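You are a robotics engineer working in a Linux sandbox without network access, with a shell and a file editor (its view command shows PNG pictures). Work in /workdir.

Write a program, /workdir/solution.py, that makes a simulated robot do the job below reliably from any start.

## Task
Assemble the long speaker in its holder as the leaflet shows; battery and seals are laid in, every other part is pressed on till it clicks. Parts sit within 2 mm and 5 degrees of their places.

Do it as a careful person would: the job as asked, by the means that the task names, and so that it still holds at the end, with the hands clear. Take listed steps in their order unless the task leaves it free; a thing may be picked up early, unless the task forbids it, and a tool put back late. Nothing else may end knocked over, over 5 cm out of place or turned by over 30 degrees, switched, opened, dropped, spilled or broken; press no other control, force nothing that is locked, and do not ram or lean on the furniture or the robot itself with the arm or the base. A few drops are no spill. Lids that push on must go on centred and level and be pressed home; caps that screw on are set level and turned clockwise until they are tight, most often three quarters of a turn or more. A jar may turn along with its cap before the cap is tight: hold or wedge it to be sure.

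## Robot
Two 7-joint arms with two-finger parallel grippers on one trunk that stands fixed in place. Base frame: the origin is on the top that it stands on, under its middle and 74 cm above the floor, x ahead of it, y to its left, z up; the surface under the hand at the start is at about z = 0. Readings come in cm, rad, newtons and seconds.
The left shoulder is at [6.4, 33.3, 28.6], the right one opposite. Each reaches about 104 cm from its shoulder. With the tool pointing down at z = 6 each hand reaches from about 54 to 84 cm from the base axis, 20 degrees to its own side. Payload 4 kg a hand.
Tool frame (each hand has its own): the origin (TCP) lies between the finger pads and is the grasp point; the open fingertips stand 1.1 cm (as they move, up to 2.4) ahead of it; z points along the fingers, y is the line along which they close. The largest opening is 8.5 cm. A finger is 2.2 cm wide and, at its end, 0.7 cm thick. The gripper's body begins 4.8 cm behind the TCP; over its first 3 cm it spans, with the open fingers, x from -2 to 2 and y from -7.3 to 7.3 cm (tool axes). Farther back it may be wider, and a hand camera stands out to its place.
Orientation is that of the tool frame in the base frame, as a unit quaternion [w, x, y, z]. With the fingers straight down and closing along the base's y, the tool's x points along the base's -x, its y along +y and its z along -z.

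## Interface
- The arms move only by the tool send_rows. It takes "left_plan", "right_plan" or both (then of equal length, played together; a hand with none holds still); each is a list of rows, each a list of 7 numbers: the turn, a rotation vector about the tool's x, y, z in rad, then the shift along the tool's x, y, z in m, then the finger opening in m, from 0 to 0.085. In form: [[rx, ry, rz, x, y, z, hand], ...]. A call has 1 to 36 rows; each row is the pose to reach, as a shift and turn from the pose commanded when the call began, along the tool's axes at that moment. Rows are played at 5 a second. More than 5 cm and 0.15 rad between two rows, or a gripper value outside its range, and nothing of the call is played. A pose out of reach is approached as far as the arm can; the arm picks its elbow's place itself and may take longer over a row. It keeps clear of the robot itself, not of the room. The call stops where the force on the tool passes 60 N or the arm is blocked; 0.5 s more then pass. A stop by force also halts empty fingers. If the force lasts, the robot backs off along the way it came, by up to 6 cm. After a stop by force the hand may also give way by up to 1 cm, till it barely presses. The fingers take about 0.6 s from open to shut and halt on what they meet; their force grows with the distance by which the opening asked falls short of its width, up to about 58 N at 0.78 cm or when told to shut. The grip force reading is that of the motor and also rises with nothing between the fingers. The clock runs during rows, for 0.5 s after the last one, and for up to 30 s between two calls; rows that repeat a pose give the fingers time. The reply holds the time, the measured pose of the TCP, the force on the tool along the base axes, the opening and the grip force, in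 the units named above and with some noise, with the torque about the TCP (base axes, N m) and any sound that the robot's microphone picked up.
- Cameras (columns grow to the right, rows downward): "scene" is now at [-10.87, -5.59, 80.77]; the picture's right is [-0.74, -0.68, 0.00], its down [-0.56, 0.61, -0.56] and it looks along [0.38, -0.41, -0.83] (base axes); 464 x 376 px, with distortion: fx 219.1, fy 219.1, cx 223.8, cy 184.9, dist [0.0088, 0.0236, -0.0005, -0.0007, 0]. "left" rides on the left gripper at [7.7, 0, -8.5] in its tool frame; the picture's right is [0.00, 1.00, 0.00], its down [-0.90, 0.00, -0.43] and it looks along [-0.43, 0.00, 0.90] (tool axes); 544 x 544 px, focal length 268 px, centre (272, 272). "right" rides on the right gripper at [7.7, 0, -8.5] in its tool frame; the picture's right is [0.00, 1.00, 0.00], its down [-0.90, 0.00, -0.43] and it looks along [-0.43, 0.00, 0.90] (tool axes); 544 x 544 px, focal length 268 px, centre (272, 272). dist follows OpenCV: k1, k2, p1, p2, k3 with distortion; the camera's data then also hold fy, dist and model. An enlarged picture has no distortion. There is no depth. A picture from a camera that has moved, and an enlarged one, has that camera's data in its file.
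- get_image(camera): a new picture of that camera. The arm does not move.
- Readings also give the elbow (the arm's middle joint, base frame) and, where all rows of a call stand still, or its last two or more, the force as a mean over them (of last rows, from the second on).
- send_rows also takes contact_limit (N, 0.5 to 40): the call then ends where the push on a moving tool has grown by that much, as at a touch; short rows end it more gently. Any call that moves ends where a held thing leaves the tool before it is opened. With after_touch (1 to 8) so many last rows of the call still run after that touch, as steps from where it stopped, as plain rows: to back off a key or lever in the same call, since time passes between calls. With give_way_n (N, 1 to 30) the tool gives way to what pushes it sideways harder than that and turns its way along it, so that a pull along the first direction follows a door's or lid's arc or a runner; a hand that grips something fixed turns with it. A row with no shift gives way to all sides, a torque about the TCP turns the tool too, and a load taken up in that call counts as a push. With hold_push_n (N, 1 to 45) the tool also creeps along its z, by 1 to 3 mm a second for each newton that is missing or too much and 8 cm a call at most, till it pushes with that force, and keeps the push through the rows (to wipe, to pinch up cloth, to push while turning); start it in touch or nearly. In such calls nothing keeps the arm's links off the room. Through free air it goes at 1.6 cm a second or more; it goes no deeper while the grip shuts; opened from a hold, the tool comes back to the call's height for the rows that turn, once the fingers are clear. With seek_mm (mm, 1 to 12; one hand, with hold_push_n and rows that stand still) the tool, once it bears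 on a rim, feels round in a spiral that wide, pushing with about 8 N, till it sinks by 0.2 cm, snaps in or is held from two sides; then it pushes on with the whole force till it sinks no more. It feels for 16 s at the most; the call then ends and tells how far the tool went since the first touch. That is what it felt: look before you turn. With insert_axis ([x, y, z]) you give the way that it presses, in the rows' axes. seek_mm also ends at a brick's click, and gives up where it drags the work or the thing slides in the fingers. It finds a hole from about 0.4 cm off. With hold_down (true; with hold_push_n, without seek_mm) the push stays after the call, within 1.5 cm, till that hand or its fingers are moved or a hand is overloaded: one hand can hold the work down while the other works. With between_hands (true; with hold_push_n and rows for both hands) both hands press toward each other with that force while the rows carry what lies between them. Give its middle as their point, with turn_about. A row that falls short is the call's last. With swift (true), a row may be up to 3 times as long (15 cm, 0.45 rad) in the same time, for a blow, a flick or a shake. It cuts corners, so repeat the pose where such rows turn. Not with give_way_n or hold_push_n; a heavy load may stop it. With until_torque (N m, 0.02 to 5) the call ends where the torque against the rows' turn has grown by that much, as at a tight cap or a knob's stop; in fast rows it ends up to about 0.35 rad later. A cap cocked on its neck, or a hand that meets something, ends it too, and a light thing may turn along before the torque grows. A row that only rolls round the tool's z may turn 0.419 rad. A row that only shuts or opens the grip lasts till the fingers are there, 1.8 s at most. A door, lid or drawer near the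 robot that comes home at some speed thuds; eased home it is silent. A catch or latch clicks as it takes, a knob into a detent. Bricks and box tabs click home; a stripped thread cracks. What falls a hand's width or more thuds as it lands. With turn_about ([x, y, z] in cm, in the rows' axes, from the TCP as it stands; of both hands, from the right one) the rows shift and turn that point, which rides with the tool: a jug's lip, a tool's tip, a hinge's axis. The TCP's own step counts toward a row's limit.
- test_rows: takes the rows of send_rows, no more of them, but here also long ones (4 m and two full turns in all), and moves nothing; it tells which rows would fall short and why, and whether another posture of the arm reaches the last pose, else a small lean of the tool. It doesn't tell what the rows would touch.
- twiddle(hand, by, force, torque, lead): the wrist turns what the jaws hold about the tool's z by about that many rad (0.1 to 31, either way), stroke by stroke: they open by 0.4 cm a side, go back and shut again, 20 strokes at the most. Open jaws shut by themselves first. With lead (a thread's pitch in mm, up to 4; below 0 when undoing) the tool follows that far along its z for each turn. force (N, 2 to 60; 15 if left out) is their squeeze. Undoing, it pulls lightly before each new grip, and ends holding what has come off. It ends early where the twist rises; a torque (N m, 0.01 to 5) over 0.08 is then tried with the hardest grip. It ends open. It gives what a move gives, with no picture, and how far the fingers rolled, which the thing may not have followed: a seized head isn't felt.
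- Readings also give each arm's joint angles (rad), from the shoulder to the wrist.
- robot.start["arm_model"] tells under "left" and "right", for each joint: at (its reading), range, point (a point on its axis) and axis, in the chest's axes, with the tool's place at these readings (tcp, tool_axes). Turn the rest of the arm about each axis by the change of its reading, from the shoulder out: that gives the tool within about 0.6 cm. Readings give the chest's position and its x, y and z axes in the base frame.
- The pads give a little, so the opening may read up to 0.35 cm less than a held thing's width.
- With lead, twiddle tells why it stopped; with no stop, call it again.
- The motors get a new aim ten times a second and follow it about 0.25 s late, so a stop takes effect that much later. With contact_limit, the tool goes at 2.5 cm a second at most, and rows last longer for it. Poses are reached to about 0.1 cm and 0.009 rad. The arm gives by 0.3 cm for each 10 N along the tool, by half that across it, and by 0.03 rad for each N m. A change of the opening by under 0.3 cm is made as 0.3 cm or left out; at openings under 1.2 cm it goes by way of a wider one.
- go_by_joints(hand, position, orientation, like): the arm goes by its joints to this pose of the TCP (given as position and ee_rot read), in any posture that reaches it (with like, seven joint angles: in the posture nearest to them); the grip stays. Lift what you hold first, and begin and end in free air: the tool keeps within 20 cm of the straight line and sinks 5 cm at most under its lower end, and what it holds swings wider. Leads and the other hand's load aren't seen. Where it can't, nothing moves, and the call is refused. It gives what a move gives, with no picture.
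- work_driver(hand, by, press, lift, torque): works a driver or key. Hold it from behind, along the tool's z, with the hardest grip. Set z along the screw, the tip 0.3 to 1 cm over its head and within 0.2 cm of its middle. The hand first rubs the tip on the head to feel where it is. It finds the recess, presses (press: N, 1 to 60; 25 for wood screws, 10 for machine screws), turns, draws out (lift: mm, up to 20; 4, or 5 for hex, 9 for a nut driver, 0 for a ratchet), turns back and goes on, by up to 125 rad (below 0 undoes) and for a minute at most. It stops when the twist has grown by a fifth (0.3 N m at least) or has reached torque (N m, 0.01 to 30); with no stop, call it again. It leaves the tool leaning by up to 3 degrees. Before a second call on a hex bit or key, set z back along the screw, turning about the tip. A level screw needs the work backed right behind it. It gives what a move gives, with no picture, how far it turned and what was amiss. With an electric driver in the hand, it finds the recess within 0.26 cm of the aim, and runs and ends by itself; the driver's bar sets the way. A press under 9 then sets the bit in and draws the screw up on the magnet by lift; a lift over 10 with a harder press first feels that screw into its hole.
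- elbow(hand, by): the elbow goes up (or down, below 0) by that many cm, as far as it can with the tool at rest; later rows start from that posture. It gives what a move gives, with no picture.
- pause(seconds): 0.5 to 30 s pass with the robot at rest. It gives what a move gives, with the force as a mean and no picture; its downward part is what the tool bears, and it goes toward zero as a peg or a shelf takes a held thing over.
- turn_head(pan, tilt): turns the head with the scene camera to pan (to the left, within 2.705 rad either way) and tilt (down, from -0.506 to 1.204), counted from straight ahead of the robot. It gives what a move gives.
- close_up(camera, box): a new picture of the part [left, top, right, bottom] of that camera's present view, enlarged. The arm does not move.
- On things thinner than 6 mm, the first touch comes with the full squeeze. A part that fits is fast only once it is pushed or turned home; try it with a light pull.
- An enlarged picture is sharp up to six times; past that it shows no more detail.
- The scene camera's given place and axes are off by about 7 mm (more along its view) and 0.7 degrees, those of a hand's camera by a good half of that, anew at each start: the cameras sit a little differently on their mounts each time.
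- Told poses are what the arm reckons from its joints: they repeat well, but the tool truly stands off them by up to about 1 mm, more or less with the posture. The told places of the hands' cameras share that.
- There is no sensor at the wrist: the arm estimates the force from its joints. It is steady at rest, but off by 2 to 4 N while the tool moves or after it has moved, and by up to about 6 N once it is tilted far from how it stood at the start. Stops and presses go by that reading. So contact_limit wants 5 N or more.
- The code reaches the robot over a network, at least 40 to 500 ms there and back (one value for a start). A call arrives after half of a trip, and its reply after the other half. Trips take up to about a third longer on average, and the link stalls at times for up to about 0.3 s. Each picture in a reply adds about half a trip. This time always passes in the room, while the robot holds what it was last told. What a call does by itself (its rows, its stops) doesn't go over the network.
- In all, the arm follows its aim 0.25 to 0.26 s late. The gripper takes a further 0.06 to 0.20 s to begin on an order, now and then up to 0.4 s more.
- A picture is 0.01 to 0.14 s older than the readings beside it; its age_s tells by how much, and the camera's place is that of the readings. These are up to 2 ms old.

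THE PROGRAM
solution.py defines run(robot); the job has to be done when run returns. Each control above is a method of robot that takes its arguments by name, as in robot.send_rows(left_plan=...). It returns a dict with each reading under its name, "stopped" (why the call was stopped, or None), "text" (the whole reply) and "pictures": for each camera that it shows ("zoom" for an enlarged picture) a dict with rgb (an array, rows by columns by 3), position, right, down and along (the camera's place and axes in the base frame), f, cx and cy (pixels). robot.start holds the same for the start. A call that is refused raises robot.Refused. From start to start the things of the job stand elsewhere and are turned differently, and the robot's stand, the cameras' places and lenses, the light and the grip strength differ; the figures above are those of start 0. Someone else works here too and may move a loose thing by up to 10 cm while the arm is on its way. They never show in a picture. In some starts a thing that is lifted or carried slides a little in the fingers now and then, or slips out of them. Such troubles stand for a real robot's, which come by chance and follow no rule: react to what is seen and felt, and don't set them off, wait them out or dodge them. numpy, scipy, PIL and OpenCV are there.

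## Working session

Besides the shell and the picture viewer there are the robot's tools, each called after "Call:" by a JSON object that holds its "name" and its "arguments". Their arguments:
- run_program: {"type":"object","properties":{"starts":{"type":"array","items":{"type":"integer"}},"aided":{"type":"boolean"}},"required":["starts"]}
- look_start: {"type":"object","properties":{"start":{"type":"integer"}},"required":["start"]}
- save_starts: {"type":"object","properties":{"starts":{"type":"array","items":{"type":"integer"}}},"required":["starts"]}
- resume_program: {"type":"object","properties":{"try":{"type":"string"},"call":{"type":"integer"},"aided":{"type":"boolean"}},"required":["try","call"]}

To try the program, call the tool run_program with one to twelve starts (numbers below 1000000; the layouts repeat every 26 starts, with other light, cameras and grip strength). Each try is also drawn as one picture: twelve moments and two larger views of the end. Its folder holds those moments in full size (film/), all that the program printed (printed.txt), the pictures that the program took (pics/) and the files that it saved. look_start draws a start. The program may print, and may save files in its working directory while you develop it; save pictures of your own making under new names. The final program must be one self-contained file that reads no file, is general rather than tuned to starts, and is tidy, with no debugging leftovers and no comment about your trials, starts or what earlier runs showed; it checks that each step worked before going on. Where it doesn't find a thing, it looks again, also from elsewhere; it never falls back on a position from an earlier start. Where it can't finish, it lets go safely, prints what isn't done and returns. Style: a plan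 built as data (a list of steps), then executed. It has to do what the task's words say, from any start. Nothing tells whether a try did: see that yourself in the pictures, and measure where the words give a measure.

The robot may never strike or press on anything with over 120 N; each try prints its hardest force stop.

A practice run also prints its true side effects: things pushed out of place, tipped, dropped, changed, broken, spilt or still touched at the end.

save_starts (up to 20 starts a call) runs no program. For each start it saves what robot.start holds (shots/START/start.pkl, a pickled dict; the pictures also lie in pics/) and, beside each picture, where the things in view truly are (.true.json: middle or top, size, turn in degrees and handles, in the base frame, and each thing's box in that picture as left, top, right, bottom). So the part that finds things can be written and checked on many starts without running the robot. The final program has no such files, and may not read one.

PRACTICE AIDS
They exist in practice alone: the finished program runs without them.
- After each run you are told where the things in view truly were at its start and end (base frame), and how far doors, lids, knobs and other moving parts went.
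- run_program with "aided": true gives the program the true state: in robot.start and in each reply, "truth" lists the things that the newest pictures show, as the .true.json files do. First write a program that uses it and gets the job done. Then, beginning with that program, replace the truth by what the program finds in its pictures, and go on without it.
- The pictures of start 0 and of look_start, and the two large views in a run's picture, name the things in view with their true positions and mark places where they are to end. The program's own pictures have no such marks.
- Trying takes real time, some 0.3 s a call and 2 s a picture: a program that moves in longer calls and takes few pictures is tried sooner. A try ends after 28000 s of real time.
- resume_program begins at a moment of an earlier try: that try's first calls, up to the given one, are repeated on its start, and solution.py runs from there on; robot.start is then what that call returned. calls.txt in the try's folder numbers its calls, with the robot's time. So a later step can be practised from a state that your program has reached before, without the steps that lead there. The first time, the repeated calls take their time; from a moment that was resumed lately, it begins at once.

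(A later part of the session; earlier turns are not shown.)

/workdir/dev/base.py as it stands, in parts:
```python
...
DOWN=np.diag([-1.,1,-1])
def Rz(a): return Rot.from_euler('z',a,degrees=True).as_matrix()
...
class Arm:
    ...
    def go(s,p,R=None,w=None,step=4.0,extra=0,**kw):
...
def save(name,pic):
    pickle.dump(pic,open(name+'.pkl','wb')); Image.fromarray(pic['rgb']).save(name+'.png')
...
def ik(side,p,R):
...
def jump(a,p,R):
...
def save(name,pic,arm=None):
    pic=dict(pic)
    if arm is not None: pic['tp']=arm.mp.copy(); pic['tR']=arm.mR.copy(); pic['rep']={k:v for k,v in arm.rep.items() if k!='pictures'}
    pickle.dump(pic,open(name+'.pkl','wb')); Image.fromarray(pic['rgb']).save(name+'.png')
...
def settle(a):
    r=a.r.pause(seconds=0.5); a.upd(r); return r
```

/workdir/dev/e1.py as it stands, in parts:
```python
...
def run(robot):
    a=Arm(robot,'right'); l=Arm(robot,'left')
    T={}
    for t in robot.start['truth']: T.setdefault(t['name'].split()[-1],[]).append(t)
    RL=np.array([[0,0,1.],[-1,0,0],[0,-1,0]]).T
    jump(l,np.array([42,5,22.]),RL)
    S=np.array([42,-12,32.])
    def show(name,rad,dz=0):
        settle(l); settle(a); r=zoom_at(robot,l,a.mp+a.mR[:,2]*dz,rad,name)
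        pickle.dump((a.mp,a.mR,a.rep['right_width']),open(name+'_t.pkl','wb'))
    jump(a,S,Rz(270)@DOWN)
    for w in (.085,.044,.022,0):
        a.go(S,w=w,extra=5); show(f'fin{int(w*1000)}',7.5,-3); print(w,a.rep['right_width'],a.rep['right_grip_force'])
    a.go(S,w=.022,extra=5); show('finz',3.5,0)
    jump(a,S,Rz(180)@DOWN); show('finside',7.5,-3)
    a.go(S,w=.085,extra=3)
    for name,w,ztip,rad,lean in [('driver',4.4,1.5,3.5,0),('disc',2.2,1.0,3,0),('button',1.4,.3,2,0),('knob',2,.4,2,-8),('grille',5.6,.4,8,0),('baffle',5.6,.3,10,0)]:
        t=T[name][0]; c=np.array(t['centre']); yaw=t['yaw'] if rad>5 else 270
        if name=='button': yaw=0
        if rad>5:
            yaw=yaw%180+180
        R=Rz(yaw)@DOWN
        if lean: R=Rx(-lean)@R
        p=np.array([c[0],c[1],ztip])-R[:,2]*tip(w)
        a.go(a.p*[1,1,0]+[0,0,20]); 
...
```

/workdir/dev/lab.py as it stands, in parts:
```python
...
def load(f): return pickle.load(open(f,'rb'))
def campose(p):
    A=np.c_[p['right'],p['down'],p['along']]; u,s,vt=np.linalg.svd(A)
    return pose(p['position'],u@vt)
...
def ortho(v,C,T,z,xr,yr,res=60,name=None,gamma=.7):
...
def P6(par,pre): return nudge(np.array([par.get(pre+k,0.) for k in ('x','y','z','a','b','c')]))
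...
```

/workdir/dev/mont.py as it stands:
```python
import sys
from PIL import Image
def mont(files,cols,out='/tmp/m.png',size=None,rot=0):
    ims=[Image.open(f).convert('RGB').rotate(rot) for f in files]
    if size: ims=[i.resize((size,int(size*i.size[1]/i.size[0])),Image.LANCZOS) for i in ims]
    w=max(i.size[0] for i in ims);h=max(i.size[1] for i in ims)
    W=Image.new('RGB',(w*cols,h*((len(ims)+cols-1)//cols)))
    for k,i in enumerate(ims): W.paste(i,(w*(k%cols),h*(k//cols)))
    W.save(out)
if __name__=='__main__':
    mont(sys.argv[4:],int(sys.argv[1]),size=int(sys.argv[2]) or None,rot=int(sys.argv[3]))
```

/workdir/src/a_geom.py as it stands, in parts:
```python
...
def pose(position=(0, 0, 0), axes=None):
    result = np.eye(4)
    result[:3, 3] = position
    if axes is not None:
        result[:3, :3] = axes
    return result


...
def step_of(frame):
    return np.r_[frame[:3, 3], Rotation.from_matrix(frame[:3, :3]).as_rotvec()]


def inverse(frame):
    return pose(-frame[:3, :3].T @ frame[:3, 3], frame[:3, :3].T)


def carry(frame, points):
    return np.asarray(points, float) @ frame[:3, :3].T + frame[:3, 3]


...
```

Call:
{"name": "run_program", "arguments": {"starts": [12], "aided": true}}

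```text
start 12: the program ran to its end; ended at 283 s after 150 calls; force stops 0; side effects: none; picture: runs/008_start12/film.png
truly, at the start (base frame, cm): battery pack middle [36.9, -22.0, 0.8], turned 52.0 degrees; orange seal middle [14.7, -73.5, 0.2], turned -175.0 degrees; orange seal middle [12.6, -40.8, 0.2], turned -7.0 degrees; white battery clip middle [25.4, -56.6, 0.7], turned -146.0 degrees; circuit board middle [25.2, -21.1, 2.2], turned 6.0 degrees; red wireless module middle [12.1, -26.5, 0.5], turned 59.0 degrees; black baffle middle [43.6, -37.8, 0.9], turned -76.0 degrees; bar driver middle [23.8, -69.8, 1.3], turned 41.0 degrees; bar driver middle [12.6, -48.8, 1.3], turned 12.0 degrees; silver bass disc middle [40.8, -52.6, 0.8], turned 157.0 degrees; ribbed volume knob middle [11.7, -57.4, 0.8], turned -5.0 degrees; orange power button middle [55.2, -70.0, 0.6], turned 10.0 degrees; long grille middle [37.4, -65.1, 0.8], turned -117.0 degrees; header card middle [36.5, -8.8, 7.4], turned -180.0 degrees; short divider middle [43.6, 0.8, 2.1], turned -180.0 degrees; long divider middle [36.5, -5.6, 2.1], turned -180.0 degrees
truly, at the end (base frame, cm): battery pack middle [36.9, -22.0, 0.8], turned 52.0 degrees; orange seal middle [14.7, -73.5, 0.2], turned -175.0 degrees; white battery clip middle [25.4, -56.6, 0.7], turned -146.0 degrees; circuit board middle [25.2, -21.1, 2.2], turned 6.0 degrees; red wireless module middle [12.1, -26.5, 0.5], turned 59.0 degrees; black baffle middle [43.6, -37.8, 0.9], turned -76.0 degrees; bar driver middle [23.9, -69.8, 1.3], turned 41.0 degrees; silver bass disc middle [40.9, -52.7, 0.8], turned 156.0 degrees; orange power button middle [55.3, -70.0, 0.6], turned 11.0 degrees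; long grille middle [37.5, -65.0, 0.8], turned -117.0 degrees; leaflet middle [62.7, -39.6, 13.3], turned -90.0 degrees; long grey shell middle [29.0, -40.0, 2.8], turned -90.0 degrees; header card middle [36.5, -8.8, 7.4], turned -180.0 degrees; short divider middle [43.6, 0.8, 2.1], turned -180.0 degrees; long divider middle [36.5, -5.6, 2.1], turned -180.0 degrees; small red speaker middle [44.5, 10.0, 3.4], turned -86.0 degrees
.08] [-0.511, 0.297, 0.005, 1.758, 0.0, 1.093, 2.089] 110.2 None 4.0
jump [ 55.2 -70.   16.7] [ 0.02 -0.02 -0.12] [0.    0.    0.002] [-0.64  0.84 -0.    1.01 -0.    1.28 -2.5 ] [-0.623, 0.843, 0.056, 1.018, -0.044, 1.283, -2.466] 133.1 None 8.7
button 1.37 43.3 [1.0, -0.2, 1.4]
refused [ 42. -12.  32.] it found no way there; nothing moved
refused [ 42. -12.  32.] it found no way there; nothing moved
button 1.37
jump [ 55.2 -70.   22.7] [0.04 0.02 0.01] [ 0.    -0.002  0.002] [-0.64  0.81 -0.    0.89 -0.    1.44 -2.5 ] [-0.63, 0.806, 0.042, 0.892, -0.031, 1.443, -2.477] 148.5 None 1.6
jump [ 11.7 -57.7  16.8] [ 0.05 -0.02 -0.05] [-0.001  0.003 -0.001] [-1.38  0.18 -0.    2.19 -0.03  0.91  2.97] [-1.393, 0.185, -0.019, 2.185, -0.026, 0.908, 2.962] 172.3 None 9.9
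knob 1.99 42.4 [1.3, 2.4, 1.4]
refused [ 42. -12.  32.] it found no way there; nothing moved
jump [ 42. -12.  32.] [ 0.01  0.   -0.04] [-0.004 -0.003  0.002] [-0.12  0.28 -0.    1.96 -1.01  1.29  2.19] [-0.138, 0.278, -0.019, 1.955, -1.0, 1.288, 2.189] 188.3 None 5.9
knob 1.99
jump [ 11.7 -57.7  22.8] [ 0.01  0.03 -0.04] [ 0.005 -0.     0.   ] [-1.38  0.08 -0.    2.07 -0.03  1.13  2.96] [-1.304, 0.077, 0.084, 2.07, -0.037, 1.136, 2.976] 195.8 None 5.2
jump [ 37.4 -65.1  16.4] [-0.03 -0.05  0.03] [ 0.005 -0.004  0.006] [-0.8   0.48 -0.    1.72 -0.    0.94  1.9 ] [-0.806, 0.482, -0.003, 1.717, -0.005, 0.944, 1.911] 208.1 None 2.7
grille 5.6 42.7 [2.2, 1.1, 6.0]
refused [ 42. -12.  32.] it found no way there; nothing moved
jump [ 42. -12.  32.] [ 0.    0.   -0.09] [ 0.    -0.001  0.002] [-0.12  0.28 -0.    1.96 -1.01  1.29  0.62] [-0.159, 0.279, -0.045, 1.957, -1.0, 1.283, 0.62] 225.2 None 6.2
grille 5.6
jump [ 37.4 -65.1  22.4] [ 0.04  0.   -0.02] [-0.002  0.003 -0.001] [-0.8   0.41 -0.    1.62 -0.    1.11  1.9 ] [-0.798, 0.408, -0.003, 1.618, 0.007, 1.115, 1.89] 236.6 None 6.7
jump [ 43.6 -37.8  16.3] [0.03 0.1  0.01] [-0.006 -0.001 -0.001] [-0.13  0.35 -0.    1.95 -0.    0.84  1.94] [-0.136, 0.349, -0.016, 1.948, 0.014, 0.843, 1.923] 247.1 None 1.6
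baffle 5.6 43.1 [0.0, 0.8, 0.4]
refused [ 42. -12.  32.] it found no way there; nothing moved
jump [ 42. -12.  32.] [-0.02 -0.03 -0.04] [-0.004 -0.002 -0.001] [-0.12  0.28 -0.    1.96 -1.01  1.29  0.62] [-0.113, 0.274, 0.01, 1.957, -1.005, 1.295, 0.62] 264.6 None 10.1
baffle 5.6
jump [ 43.6 -37.8  22.3] [ 0.02 -0.02 -0.02] [-0.003  0.005 -0.001] [-0.13  0.26 -0.    1.84 -0.    1.04  1.94] [-0.143, 0.264, -0.019, 1.84, 0.009, 1.042, 1.932] 276.0 None 11.1
```

```bash
cd /workdir/runs/008_start12; head -22 printed.txt | cut -c1-110; python3 ../../dev/mont.py 4 400 0 fin85.png fin22.png fin0.png finside.png driver_hand.png driver_under.png disc_under.png knob_under.png grille_under.png grille_under2.png baffle_under.png baffle_under2.png
```

```text
no ik [42.  5. 22.]
refused [ 42. -12.  32.] it found no way there; nothing moved
0.085 8.51 0.0
0.044 4.35 0.0
0.022 2.17 0.1
0 0.0 34.4
refused [ 42. -12.  32.] it found no way there; nothing moved
jump [ 23.8 -69.8  17.7] [-0.04 -0.07  0.02] [ 0.004 -0.001 -0.006] [-1.12  0.38 -0.    1.83 -0.    0.92  2.69
driver 4.35 42.4 [0.9, 0.0, 1.4]
refused [ 42. -12.  32.] it found no way there; nothing moved
jump [ 42. -12.  32.] [ 0.02  0.01 -0.05] [-0.    -0.001 -0.002] [-0.12  0.28 -0.    1.96 -1.01  1.29  2.19] [
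driver 4.35
jump [ 23.8 -69.8  23.7] [-0.03  0.   -0.01] [ 0.003 -0.     0.001] [-1.12  0.31 -0.    1.73 -0.    1.11  2.69
jump [ 40.8 -52.6  17.4] [0.02 0.04 0.02] [0.001 0.001 0.001] [-0.51  0.37 -0.    1.87 -0.    0.9   2.08] [-0.
disc 2.24 42.7 [1.0, 2.1, 0.5]
refused [ 42. -12.  32.] it found no way there; nothing moved
jump [ 42. -12.  32.] [ 0.09  0.03 -0.08] [-0.002 -0.003 -0.   ] [-0.12  0.28 -0.    1.96 -1.01  1.29  2.19] [
disc 2.24
jump [ 40.8 -52.6  23.4] [ 0.09 -0.06 -0.12] [0.    0.003 0.   ] [-0.51  0.29 -0.    1.76 -0.    1.09  2.08] [
jump [ 55.2 -70.   16.7] [ 0.02 -0.02 -0.12] [0.    0.    0.002] [-0.64  0.84 -0.    1.01 -0.    1.28 -2.5 ] [
button 1.37 43.3 [1.0, -0.2, 1.4]
refused [ 42. -12.  32.] it found no way there; nothing moved
```

View /tmp/m.png

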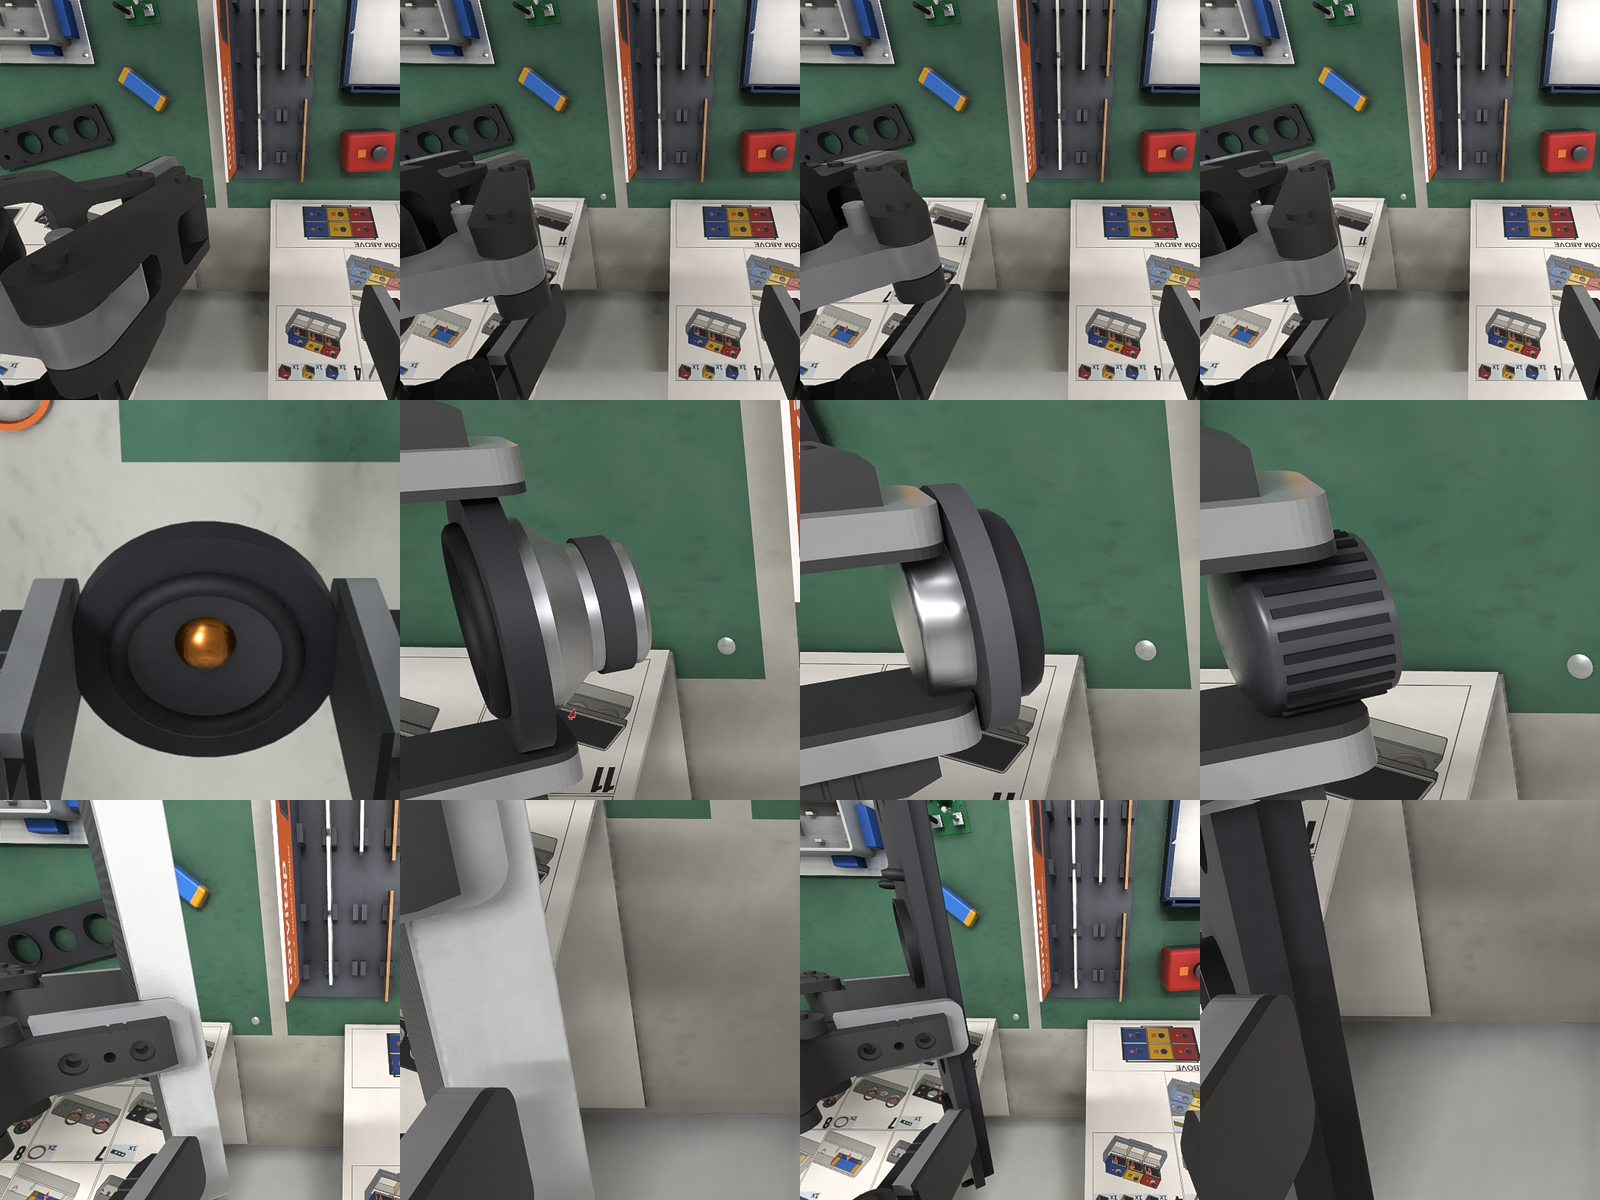

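```bash
cd /workdir; python3 - <<'EOF'
exec(open('dev/base.py').read())
RL=np.array([[0,0,1.],[-1,0,0],[0,-1,0]]).T
for p in [(42,-5,22),(42,-10,22),(42,-12,25),(38,-10,25),(42,-15,25)]:
    print(p,ik('left',np.array(p),RL), ik('left',np.array(p),Rz(20)@RL))
s=open('dev/e1.py').read()
s=s.replace("jump(l,np.array([42,5,22.]),RL)","jump(l,np.array([42,-10,25.]),RL)").replace("S=np.array([42,-12,32.])","S=np.array([42,-27,36.])")
s=s.replace("('grille',5.6,.4,8,0),('baffle',5.6,.3,10,0)","('grille',5.6,.4,8,0),('baffle',5.6,.3,10,0)").replace("('disc',2.2,1.0,3,0),","('disc',2.2,1.0,3,0),").replace(",('knob',2,.4,2,-8)","")
open('dev/e1.py','w').write(s)
EOF
cat dev/base.py dev/e1.py > solution.py
```

```text
(42, -5, 22) None [ 0.3374264   0.96704391  0.          2.42230219 -2.24213445  1.72686056
 -2.94838281]
(42, -10, 22) None None
(42, -12, 25) [ 0.37209716  0.86894129  0.          2.06400268 -1.9355269   1.49541579
  2.94685157] None
(38, -10, 25) None [ 0.57628013  0.86962761  0.          2.48397563 -2.48522736  1.73969247
 -3.01282651]
(42, -15, 25) [ 0.44231452  0.87602116  0.          2.02436974 -2.00185322  1.46837335
  2.92283293] None
```

```bash
cd /workdir; sed -i 's/\[42,-10,25.\]/[42,-15,25.]/; s/S=np.array(\[42,-27,36.\])/S=np.array([42,-32,35.])/' dev/e1.py; sed -i "s/^    S=np.array/    assert l.mp[1]<-14\n    S=np.array/" dev/e1.py; cat dev/base.py dev/e1.py > solution.py
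```

```text
(no output)
```

Call:
{"name": "run_program", "arguments": {"starts": [12], "aided": true}}

```text
start 12: the program ran to its end; ended at 258 s after 131 calls; force stops 0; side effects: none; picture: runs/009_start12/film.png
truly, at the start (base frame, cm): battery pack middle [36.9, -22.0, 0.8], turned 52.0 degrees; orange seal middle [14.7, -73.5, 0.2], turned -175.0 degrees; orange seal middle [12.6, -40.8, 0.2], turned -7.0 degrees; white battery clip middle [25.4, -56.6, 0.7], turned -146.0 degrees; circuit board middle [25.2, -21.1, 2.2], turned 6.0 degrees; red wireless module middle [12.1, -26.5, 0.5], turned 59.0 degrees; black baffle middle [43.6, -37.8, 0.9], turned -76.0 degrees; bar driver middle [23.8, -69.8, 1.3], turned 41.0 degrees; bar driver middle [12.6, -48.8, 1.3], turned 12.0 degrees; silver bass disc middle [40.8, -52.6, 0.8], turned 157.0 degrees; ribbed volume knob middle [11.7, -57.4, 0.8], turned -5.0 degrees; orange power button middle [55.2, -70.0, 0.6], turned 10.0 degrees; long grille middle [37.4, -65.1, 0.8], turned -117.0 degrees; header card middle [36.5, -8.8, 7.4], turned -180.0 degrees; short divider middle [43.6, 0.8, 2.1], turned -180.0 degrees; long divider middle [36.5, -5.6, 2.1], turned -180.0 degrees
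truly, at the end (base frame, cm): battery pack middle [36.9, -22.0, 0.8], turned 52.0 degrees; orange seal middle [14.7, -73.5, 0.2], turned -175.0 degrees; white battery clip middle [25.4, -56.6, 0.7], turned -146.0 degrees; circuit board middle [25.2, -21.1, 2.2], turned 6.0 degrees; red wireless module middle [12.1, -26.5, 0.5], turned 59.0 degrees; black baffle middle [43.7, -37.8, 0.9], turned -76.0 degrees; bar driver middle [23.8, -69.9, 1.3], turned 41.0 degrees; silver bass disc middle [40.8, -52.7, 0.8], turned 156.0 degrees; long grille middle [37.4, -65.2, 0.8], turned -117.0 degrees; header card middle [36.5, -8.8, 7.4], turned -180.0 degrees; leaflet middle [62.7, -39.6, 13.3], turned -90.0 degrees; long grey shell middle [29.0, -40.0, 2.8], turned -90.0 degrees; long divider middle [36.5, -5.6, 2.1], turned -180.0 degrees; short divider middle [43.6, 0.8, 2.1], turned -180.0 degrees; price card middle [30.0, -2.4, 2.4], turned -180.0 degrees; short divider middle [29.4, 0.8, 2.1], turned -180.0 degrees
 [ 0.01 -0.04 -0.01] [-0.     0.003  0.003] [-0.59  0.38 -0.    1.68 -0.75  1.7   2.31] [-0.606, 0.387, -0.012, 1.676, -0.749, 1.705, 2.311] 114.0 None 3.7
disc 2.24
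jump [ 40.8 -52.6  23.4] [ 0.01 -0.09  0.02] [-0.004  0.001 -0.003] [-0.51  0.29 -0.    1.76 -0.    1.09  2.08] [-0.513, 0.291, 0.002, 1.759, 0.007, 1.091, 2.08] 120.2 None 3.8
jump [ 55.2 -70.   16.7] [-0.02  0.05 -0.03] [0.002 0.    0.   ] [-0.64  0.84 -0.    1.01 -0.    1.28 -2.5 ] [-0.627, 0.841, 0.049, 1.016, -0.038, 1.286, -2.471] 141.8 None 9.0
button 1.37 43.0 [2.2, 0.6, 1.4]
jump [ 42. -32.  35.] [ 0.02  0.02 -0.01] [ 0.001 -0.004  0.003] [ 0.03  0.12 -0.    1.6  -0.    1.43  1.54] [-0.01, 0.117, -0.038, 1.597, 0.002, 1.426, 1.545] 161.8 None 15.5
jump [ 42. -32.  35.] [-0.03 -0.03 -0.03] [0.002 0.003 0.001] [-0.59  0.38 -0.    1.68 -0.75  1.7   2.31] [-0.609, 0.387, -0.016, 1.677, -0.749, 1.705, 2.311] 168.3 None 4.6
button 1.37
refused [ 55.2        -70.          22.74744291] it found no way there; nothing moved
jump [ 37.4 -65.1  16.4] [-0.04 -0.02 -0.03] [ 0.003 -0.001  0.   ] [-0.8   0.48 -0.    1.72 -0.    0.94  1.9 ] [-0.813, 0.482, -0.017, 1.719, 0.007, 0.939, 1.894] 187.5 None 2.9
grille 5.6 42.5 [1.0, 0.7, 1.2]
jump [ 42. -32.  35.] [ 0.02  0.03 -0.04] [ 0.001  0.001 -0.001] [ 0.03  0.12 -0.    1.6  -0.    1.43  1.54] [-0.014, 0.12, -0.042, 1.592, 0.003, 1.431, 1.539] 198.1 None 3.6
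jump [ 42. -32.  35.] [-0.03 -0.05  0.04] [ 0.003  0.002 -0.004] [-0.59  0.38 -0.    1.68 -0.75  1.7   0.74] [-0.595, 0.384, 0.007, 1.681, -0.756, 1.709, 0.745] 205.4 None 4.6
grille 5.6
jump [ 37.4 -65.1  22.4] [ 0.01  0.03 -0.01] [-0.004  0.002 -0.004] [-0.8   0.41 -0.    1.62 -0.    1.11  1.9 ] [-0.819, 0.408, -0.031, 1.62, 0.017, 1.114, 1.878] 215.0 None 5.3
jump [ 43.6 -37.8  16.3] [0.02 0.   0.01] [ 0.001  0.002 -0.002] [-0.13  0.35 -0.    1.95 -0.    0.84  1.94] [-0.14, 0.351, -0.012, 1.944, 0.005, 0.848, 1.939] 225.2 None 1.7
baffle 5.6 42.5 [0.5, 1.7, 1.4]
jump [ 42. -32.  35.] [-0.04  0.04  0.03] [-0.006  0.003  0.003] [ 0.03  0.12 -0.    1.6  -0.    1.43  1.54] [-0.026, 0.119, -0.063, 1.592, 0.012, 1.433, 1.536] 235.0 None 2.9
jump [ 42. -32.  35.] [ 0.01  0.02 -0.01] [ 0.     0.003 -0.001] [-0.59  0.38 -0.    1.68 -0.75  1.7   0.74] [-0.595, 0.386, 0.003, 1.679, -0.754, 1.709, 0.745] 242.2 None 5.3
baffle 5.6
jump [ 43.6 -37.8  22.3] [-0.02 -0.05 -0.02] [ 0.001  0.004 -0.001] [-0.13  0.26 -0.    1.84 -0.    1.04  1.94] [-0.143, 0.264, -0.014, 1.84, 0.003, 1.042, 1.943] 251.8 None 6.2
```

```bash
cd /workdir/dev; cat > /tmp/t.py <<'EOF'
import sys; sys.path.insert(0,'/workdir/dev')
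from lab import *
R='/workdir/runs/009_start12/'
out=[]
for n,x in [('fin22',.75),('fin85',.75)]:
    v=load(R+n+'.pkl'); p,A,w=load(R+n+'_t.pkl'); T=pose(p,A)
    s=np.sign(carry(inverse(T),v['position'])[0])
    F=T@pose((0,0,0),np.array([[0,1,0],[0,0,1],[1,0,0.]]).T)
    out.append(ortho(v,campose(v),F,s*x,(-7,7),(-9,3.5),50))
Image.fromarray(np.hstack(out)).save('/tmp/m1.png')
mont([R+n+'.png' for n in ['finside','driver_side','button_under','disc_side','grille_under','grille_under2','baffle_side','baffle_under2']],4,size=400)
EOF
python3 /tmp/t.py
```

```text
(no output)
```

View /tmp/m1.png

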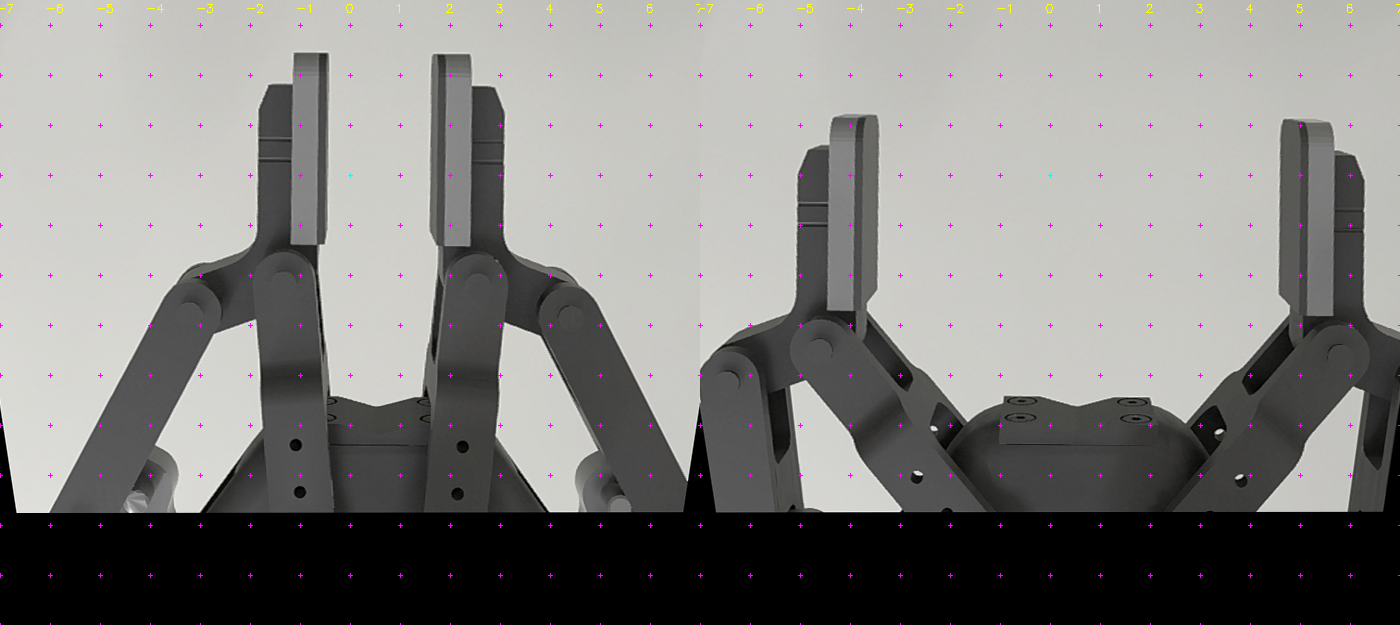

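View /tmp/m.png

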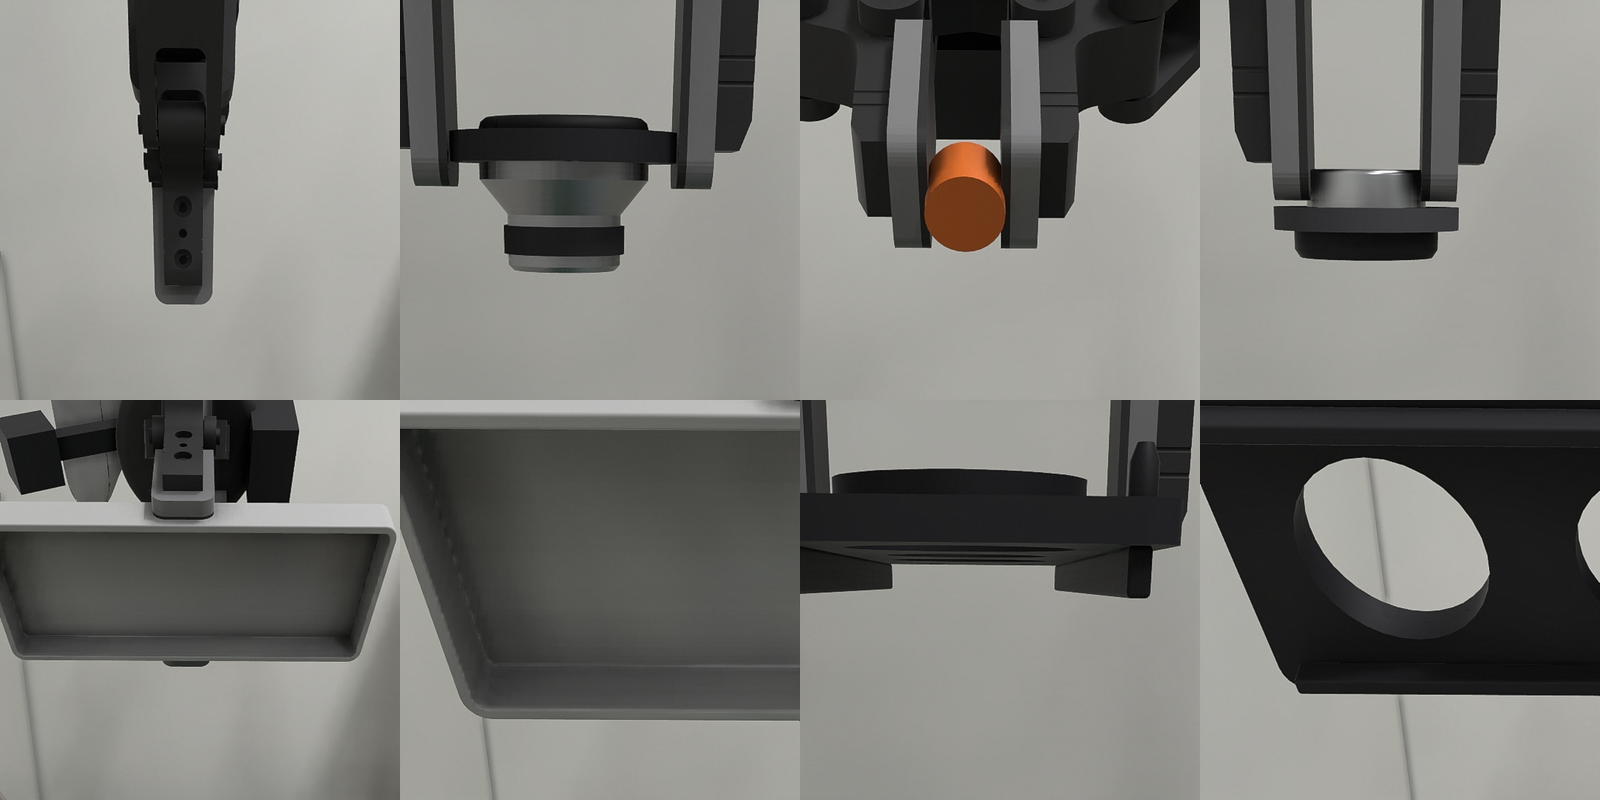

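```bash
cd /workdir
cd dev; cat > cal6.py <<'EOF'
from lab import *
cal=load('/workdir/dev/cal16.pkl'); R='/workdir/runs/006_start16/'
out=[]
V=[load(R+f'F{i}.pkl') for i in range(3)]
for v in V: print(inverse(pose(v['tp'],v['tR']))@campose(v),v['f'])
v=V[0]; T=pose(v['tp'],v['tR']); C=inverse(T)@campose(v)@P6(cal,'c'); print(C)
def hit(v,px,ax,val):
    d=C[:3,:3]@[(px[0]+.5-v['cx'])/v['f'],(px[1]+.5-v['cy'])/v['f'],1]; return C[:3,3]+d*(val-C[ax,3])/d[ax]
for px in [(161,342),(223,342),(245,340),(336,100),(385,100),(410,100)]: print(0,px,hit(V[0],px,0,1.1))
for px in [(302,520),(428,235)]: print(0,px,hit(V[0],px,0,-1.1))
for px in [(966-544,343),(902-544,343),(880-544,343),(780-544,100),(730-544,100)]: print(1,px,hit(V[1],px,0,1.1))
for px in [(820-544,522),(686-544,235)]: print(1,px,hit(V[1],px,0,-1.1))
for px in [(1139-1088,304),(1258-1088,304),(1381-1088,340),(1506-1088,305),(1624-1088,306)]: print(2,px,hit(V[2],px,2,-6.35),hit(V[2],px,0,3.75))
EOF
python3 cal6.py
```

```text
[[ 0.    -0.903 -0.43   7.639]
 [ 1.     0.001 -0.    -0.037]
 [ 0.001 -0.43   0.903 -8.445]
 [ 0.     0.     0.     1.   ]] 971.6
[[ 0.    -0.903 -0.43   7.639]
 [ 1.     0.001 -0.    -0.037]
 [ 0.001 -0.43   0.903 -8.445]
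 [ 0.     0.     0.     1.   ]] 971.6
[[ 0.    -0.903 -0.43   7.639]
 [ 1.     0.001 -0.    -0.037]
 [ 0.001 -0.43   0.903 -8.445]
 [ 0.     0.     0.     1.   ]] 888.6
[[-0.    -0.903 -0.43   7.216]
 [ 1.     0.001 -0.003 -0.156]
 [ 0.003 -0.43   0.903 -8.082]
 [ 0.     0.     0.     1.   ]]
0 (161, 342) [ 1.1   -4.905 -2.633]
0 (223, 342) [ 1.1   -4.422 -2.631]
0 (245, 340) [ 1.1   -4.26  -2.611]
0 (336, 100) [ 1.1   -4.85   0.594]
0 (385, 100) [ 1.1   -4.321  0.595]
0 (410, 100) [ 1.1   -4.051  0.596]
0 (302, 520) [-1.1   -4.276 -2.6  ]
0 (428, 235) [-1.1   -4.297  0.931]
1 (422, 343) [ 1.1    4.855 -2.614]
1 (358, 343) [ 1.1    4.358 -2.615]
1 (336, 343) [ 1.1    4.187 -2.616]
1 (236, 100) [1.1   4.785 0.62 ]
1 (186, 100) [1.1   4.247 0.618]
1 (276, 522) [-1.1    4.218 -2.592]
1 (142, 235) [-1.1    4.243  0.955]
2 (51, 304) [ 3.93  -0.902 -6.35 ] [ 3.75  -0.943 -6.255]
2 (170, 304) [ 3.933 -0.503 -6.35 ] [ 3.75  -0.522 -6.254]
2 (293, 340) [ 3.722 -0.089 -6.35 ] [ 3.75  -0.089 -6.364]
2 (418, 305) [ 3.932  0.328 -6.35 ] [ 3.75   0.354 -6.254]
2 (536, 306) [ 3.928  0.723 -6.35 ] [ 3.75   0.77  -6.256]
```

```bash
cd /workdir/dev; cat > /tmp/t.py <<'EOF'
import sys; sys.path.insert(0,'/workdir/dev')
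from lab import *
M=pose((7.7,0,-8.44),np.array([[0,1,0],[-.9022,0,-.4313],[-.4313,0,.9022]]).T)
for run in ['006_start16/S*','007_start16/*[0-9]','009_start12/*hand']:
  A=[]
  for f in sorted(glob.glob(f'/workdir/runs/{run}.pkl')):
    v=load(f); A.append(step_of(inverse(pose(v['tp'],v['tR']))@campose(v)@inverse(M)))
  A=np.array(A); A[:,3:]*=100; print(A.mean(0),A.std(0)); print(A[:6])
print(v['position'],v['right'],v['tp'],v['rep']['right_ee_rot'])
EOF
python3 /tmp/t.py
cat > e1.py <<'EOF'
def run(robot):
    a=Arm(robot,'right')
    R=Rz(180)@DOWN; p=np.array([30,-5,16.])
    jump(a,p,R)
    def err(tag):
        print(tag,np.round(a.mp-a.p,2),np.round(100*Rot.from_matrix(a.mR@a.R.T).as_rotvec(),1),a.rep['right_wrist_force'],a.rep['right_width'],a.rep['clock'])
    for i in range(3): settle(a); err('pause')
    for i in range(3): a.go(p); err('same')
    for d in [(1,0,0),(0,1,0),(0,0,-1),(.05,0,0),(.05,0,0),(.05,0,0),(0,.05,0),(0,.05,0),(0,0,-.5),(0,0,-.5),(0,0,-.5),(0,0,-.5),(0,0,4),(0,0,-4)]:
        a.go(a.p+d); err(str(d)); settle(a); err('   pause')
    for w in (.03,.025,.0225,.022,.024,.026,.01,.005,.008):
        a.go(a.p,w=w); err(f'w{w}'); print(a.rep['right_grip_force'])
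    print(robot.test_rows(right_plan=[[0,0,0,0,0,0.1,0.05],[0,0,0,0.5,0,0.1,0.05]]))
EOF
cat base.py e1.py > ../solution.py
```

```text
[-0.01   0.006  0.011 -0.023  0.076  0.014] [0.054 0.052 0.017 0.061 0.068 0.065]
[[ 0.034 -0.053  0.008  0.003  0.068 -0.035]
 [ 0.037 -0.089  0.02   0.04   0.095 -0.014]
 [ 0.057 -0.002  0.036 -0.119  0.085  0.137]
 [ 0.098 -0.022  0.017 -0.133  0.089  0.154]
 [ 0.033  0.052  0.003 -0.055  0.114 -0.008]
 [ 0.025  0.047 -0.028 -0.059  0.104 -0.032]]
[-0.02   0.039  0.008  0.035  0.091 -0.008] [0.035 0.05  0.02  0.064 0.084 0.08 ]
[[ 0.012  0.053 -0.031  0.139 -0.029 -0.109]
 [-0.031  0.083  0.006 -0.04  -0.056 -0.131]
 [-0.086 -0.021  0.015  0.04   0.074 -0.022]
 [-0.048 -0.065  0.005  0.05   0.012  0.086]
 [ 0.029  0.027  0.002  0.071  0.012 -0.082]
 [-0.02   0.074  0.001  0.005  0.079  0.071]]
[-0.068 -0.017  0.009  0.042 -0.028  0.114] [0.024 0.036 0.016 0.065 0.036 0.015]
[[-0.083  0.011  0.022  0.062 -0.003  0.138]
 [-0.023 -0.084 -0.005  0.14  -0.003  0.123]
 [-0.079 -0.022  0.019  0.062 -0.037  0.103]
 [-0.092  0.     0.025 -0.052 -0.093  0.098]
 [-0.06   0.009 -0.015 -0.    -0.001  0.108]]
[ 40.85 -58.26  32.9 ] [ 0.891 -0.454  0.003] [ 37.4  -65.07  24.44] [0.001, 0.852, 0.523, 0.001]
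```

Call:
{"name": "run_program", "arguments": {"starts": [16]}}

```text
start 16: the program ran to its end; ended at 58 s after 45 calls; force stops 0; side effects: none; picture: runs/010_start16/film.png
truly, at the start (base frame, cm): battery pack middle [4.3, 21.7, 0.8], turned -176.0 degrees; orange seal middle [23.1, -17.0, 0.2], turned 167.0 degrees; orange seal middle [18.6, -31.1, 0.2], turned 177.0 degrees; white battery clip middle [18.9, 26.0, 0.7], turned -34.0 degrees; circuit board middle [7.9, 9.9, 2.2], turned -152.0 degrees; red wireless module middle [10.5, 21.9, 0.5], turned -153.0 degrees; black baffle middle [28.0, 23.6, 0.9], turned -80.0 degrees; bar driver middle [-4.6, -10.5, 1.3], turned 37.0 degrees; bar driver middle [4.1, -14.9, 1.3], turned 136.0 degrees; silver bass disc middle [12.9, -10.5, 0.8], turned -4.0 degrees; ribbed volume knob middle [37.1, -22.3, 0.8], turned 103.0 degrees; orange power button middle [31.9, 8.0, 0.6], turned 32.0 degrees; long grille middle [31.4, -3.9, 0.8], turned -118.0 degrees; leaflet middle [51.9, 14.4, 13.3], turned -90.0 degrees; header card middle [26.5, 41.2, 7.4], turned -180.0 degrees; long grey shell middle [19.0, 10.0, 2.8], turned -90.0 degrees
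truly, at the end (base frame, cm): battery pack middle [4.3, 21.7, 0.8], turned -176.0 degrees; orange seal middle [23.1, -17.0, 0.2], turned 167.0 degrees; orange seal middle [18.6, -31.1, 0.2], turned 177.0 degrees; white battery clip middle [18.9, 26.0, 0.7], turned -34.0 degrees; circuit board middle [7.9, 9.9, 2.2], turned -152.0 degrees; red wireless module middle [10.5, 21.9, 0.5], turned -153.0 degrees; black baffle middle [28.0, 23.6, 0.9], turned -80.0 degrees; bar driver middle [-4.6, -10.5, 1.3], turned 37.0 degrees; bar driver middle [4.1, -14.9, 1.3], turned 136.0 degrees; silver bass disc middle [12.9, -10.5, 0.8], turned -4.0 degrees; ribbed volume knob middle [37.1, -22.3, 0.8], turned 103.0 degrees; orange power button middle [31.9, 8.0, 0.6], turned 32.0 degrees; long grille middle [31.4, -3.9, 0.8], turned -118.0 degrees; long grey shell middle [19.0, 10.0, 2.8], turned -90.0 degrees; leaflet middle [51.9, 14.4, 13.3], turned -90.0 degrees; header card middle [26.5, 41.2, 7.4], turned -180.0 degrees
, -0.3, -0.3] 8.52 28.1
   pause [-0.05 -0.05 -0.03] [-0.2  0.   0.2] [1.8, -0.3, -0.4] 8.52 29.3
(0, 0.05, 0) [0.03 0.01 0.  ] [-0.2  0.   0.2] [1.2, -0.5, 2.0] 8.52 30.2
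   pause [0.02 0.01 0.  ] [-0.2  0.   0.2] [1.2, -0.5, 2.0] 8.52 31.4
(0, 0.05, 0) [ 0.03 -0.04  0.  ] [-0.2  0.   0.2] [1.3, -0.5, 2.0] 8.52 32.4
   pause [ 0.02 -0.04  0.  ] [-0.2  0.   0.2] [1.2, -0.5, 2.0] 8.52 33.6
(0, 0, -0.5) [-0.05 -0.02  0.  ] [-0.2  0.   0.2] [-0.6, -0.4, -0.1] 8.52 34.5
   pause [-0.04 -0.02  0.01] [-0.2  0.   0.2] [-0.5, -0.4, -0.1] 8.52 35.7
(0, 0, -0.5) [-0.01  0.   -0.08] [-0.2  0.   0.2] [-0.8, -1.1, -0.8] 8.52 36.6
   pause [-0.    0.   -0.04] [-0.2  0.   0.2] [-0.8, -1.1, -0.8] 8.52 37.8
(0, 0, -0.5) [-0.    0.03  0.02] [-0.2  0.2  0.2] [0.5, -1.5, 0.3] 8.52 38.7
   pause [-0.    0.03  0.02] [-0.2  0.   0.2] [0.2, -1.5, 0.4] 8.52 39.9
(0, 0, -0.5) [ 0.01  0.06 -0.02] [-0.2  0.   0.2] [1.2, 1.1, -0.1] 8.52 40.8
   pause [-0.    0.05 -0.01] [-0.2  0.   0.2] [1.2, 1.1, -0.1] 8.52 42.1
(0, 0, 4) [ 0.05 -0.03  0.04] [-0.  -0.2  0.2] [0.3, -0.3, -1.0] 8.52 43.0
   pause [ 0.03 -0.01  0.03] [-0.2  0.   0.2] [0.2, -0.4, -0.7] 8.52 44.2
(0, 0, -4) [0.02 0.06 0.03] [-0.2  0.2  0.2] [1.6, 0.2, -0.9] 8.52 45.1
   pause [-0.01  0.02  0.02] [-0.2  0.   0.2] [1.5, 0.2, -0.3] 8.52 46.4
w0.03 [-0.02  0.02  0.02] [-0.2  0.   0.2] [1.5, 0.1, -0.4] 3.0 47.9
0.1
w0.025 [-0.02  0.02  0.02] [-0.2  0.   0.2] [1.4, 0.1, -0.3] 2.52 49.0
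0.1
w0.0225 [-0.02  0.02  0.02] [-0.2  0.   0.2] [1.4, 0.1, -0.2] 2.2 50.4
0.1
w0.022 [-0.02  0.02  0.02] [-0.2  0.   0.2] [1.5, 0.1, -0.2] 2.2 51.3
0.1
w0.024 [-0.02  0.02  0.02] [-0.2  0.   0.2] [1.4, 0.2, -0.2] 2.52 52.8
0.0
w0.026 [-0.02  0.02  0.02] [-0.2  0.   0.2] [1.5, 0.1, -0.2] 2.52 53.6
0.0
w0.01 [-0.02  0.02  0.02] [-0.2  0.   0.2] [1.4, 0.2, -0.2] 1.0 54.8
0.1
w0.005 [-0.02  0.02  0.02] [-0.2  0.   0.2] [1.4, 0.1, -0.3] 0.44 55.9
0.0
w0.008 [-0.02  0.02  0.02] [-0.2  0.   0.2] [1.4, 0.2, -0.3] 0.88 57.3
0.1
{'stopped': None, 'text': 'right hand would fall short: row 2 (row 2: joint 4 at its end (1 is at the shoulder); short by 7.7 cm and 0.0 rad; no clear posture reaches the last pose from here; it does with the tool turned by [0.367, -0.367, 0.0] rad about the base axes)', 'right hand would fall short': 'row 2 (row 2: joint 4 at its end (1 is at the shoulder); short by 7.7 cm and 0.0 rad; no clear posture reaches the last pose from here; it does with the tool turned by [0.367, -0.367, 0.0] rad about the base axes)', 'pictures': {}}
```

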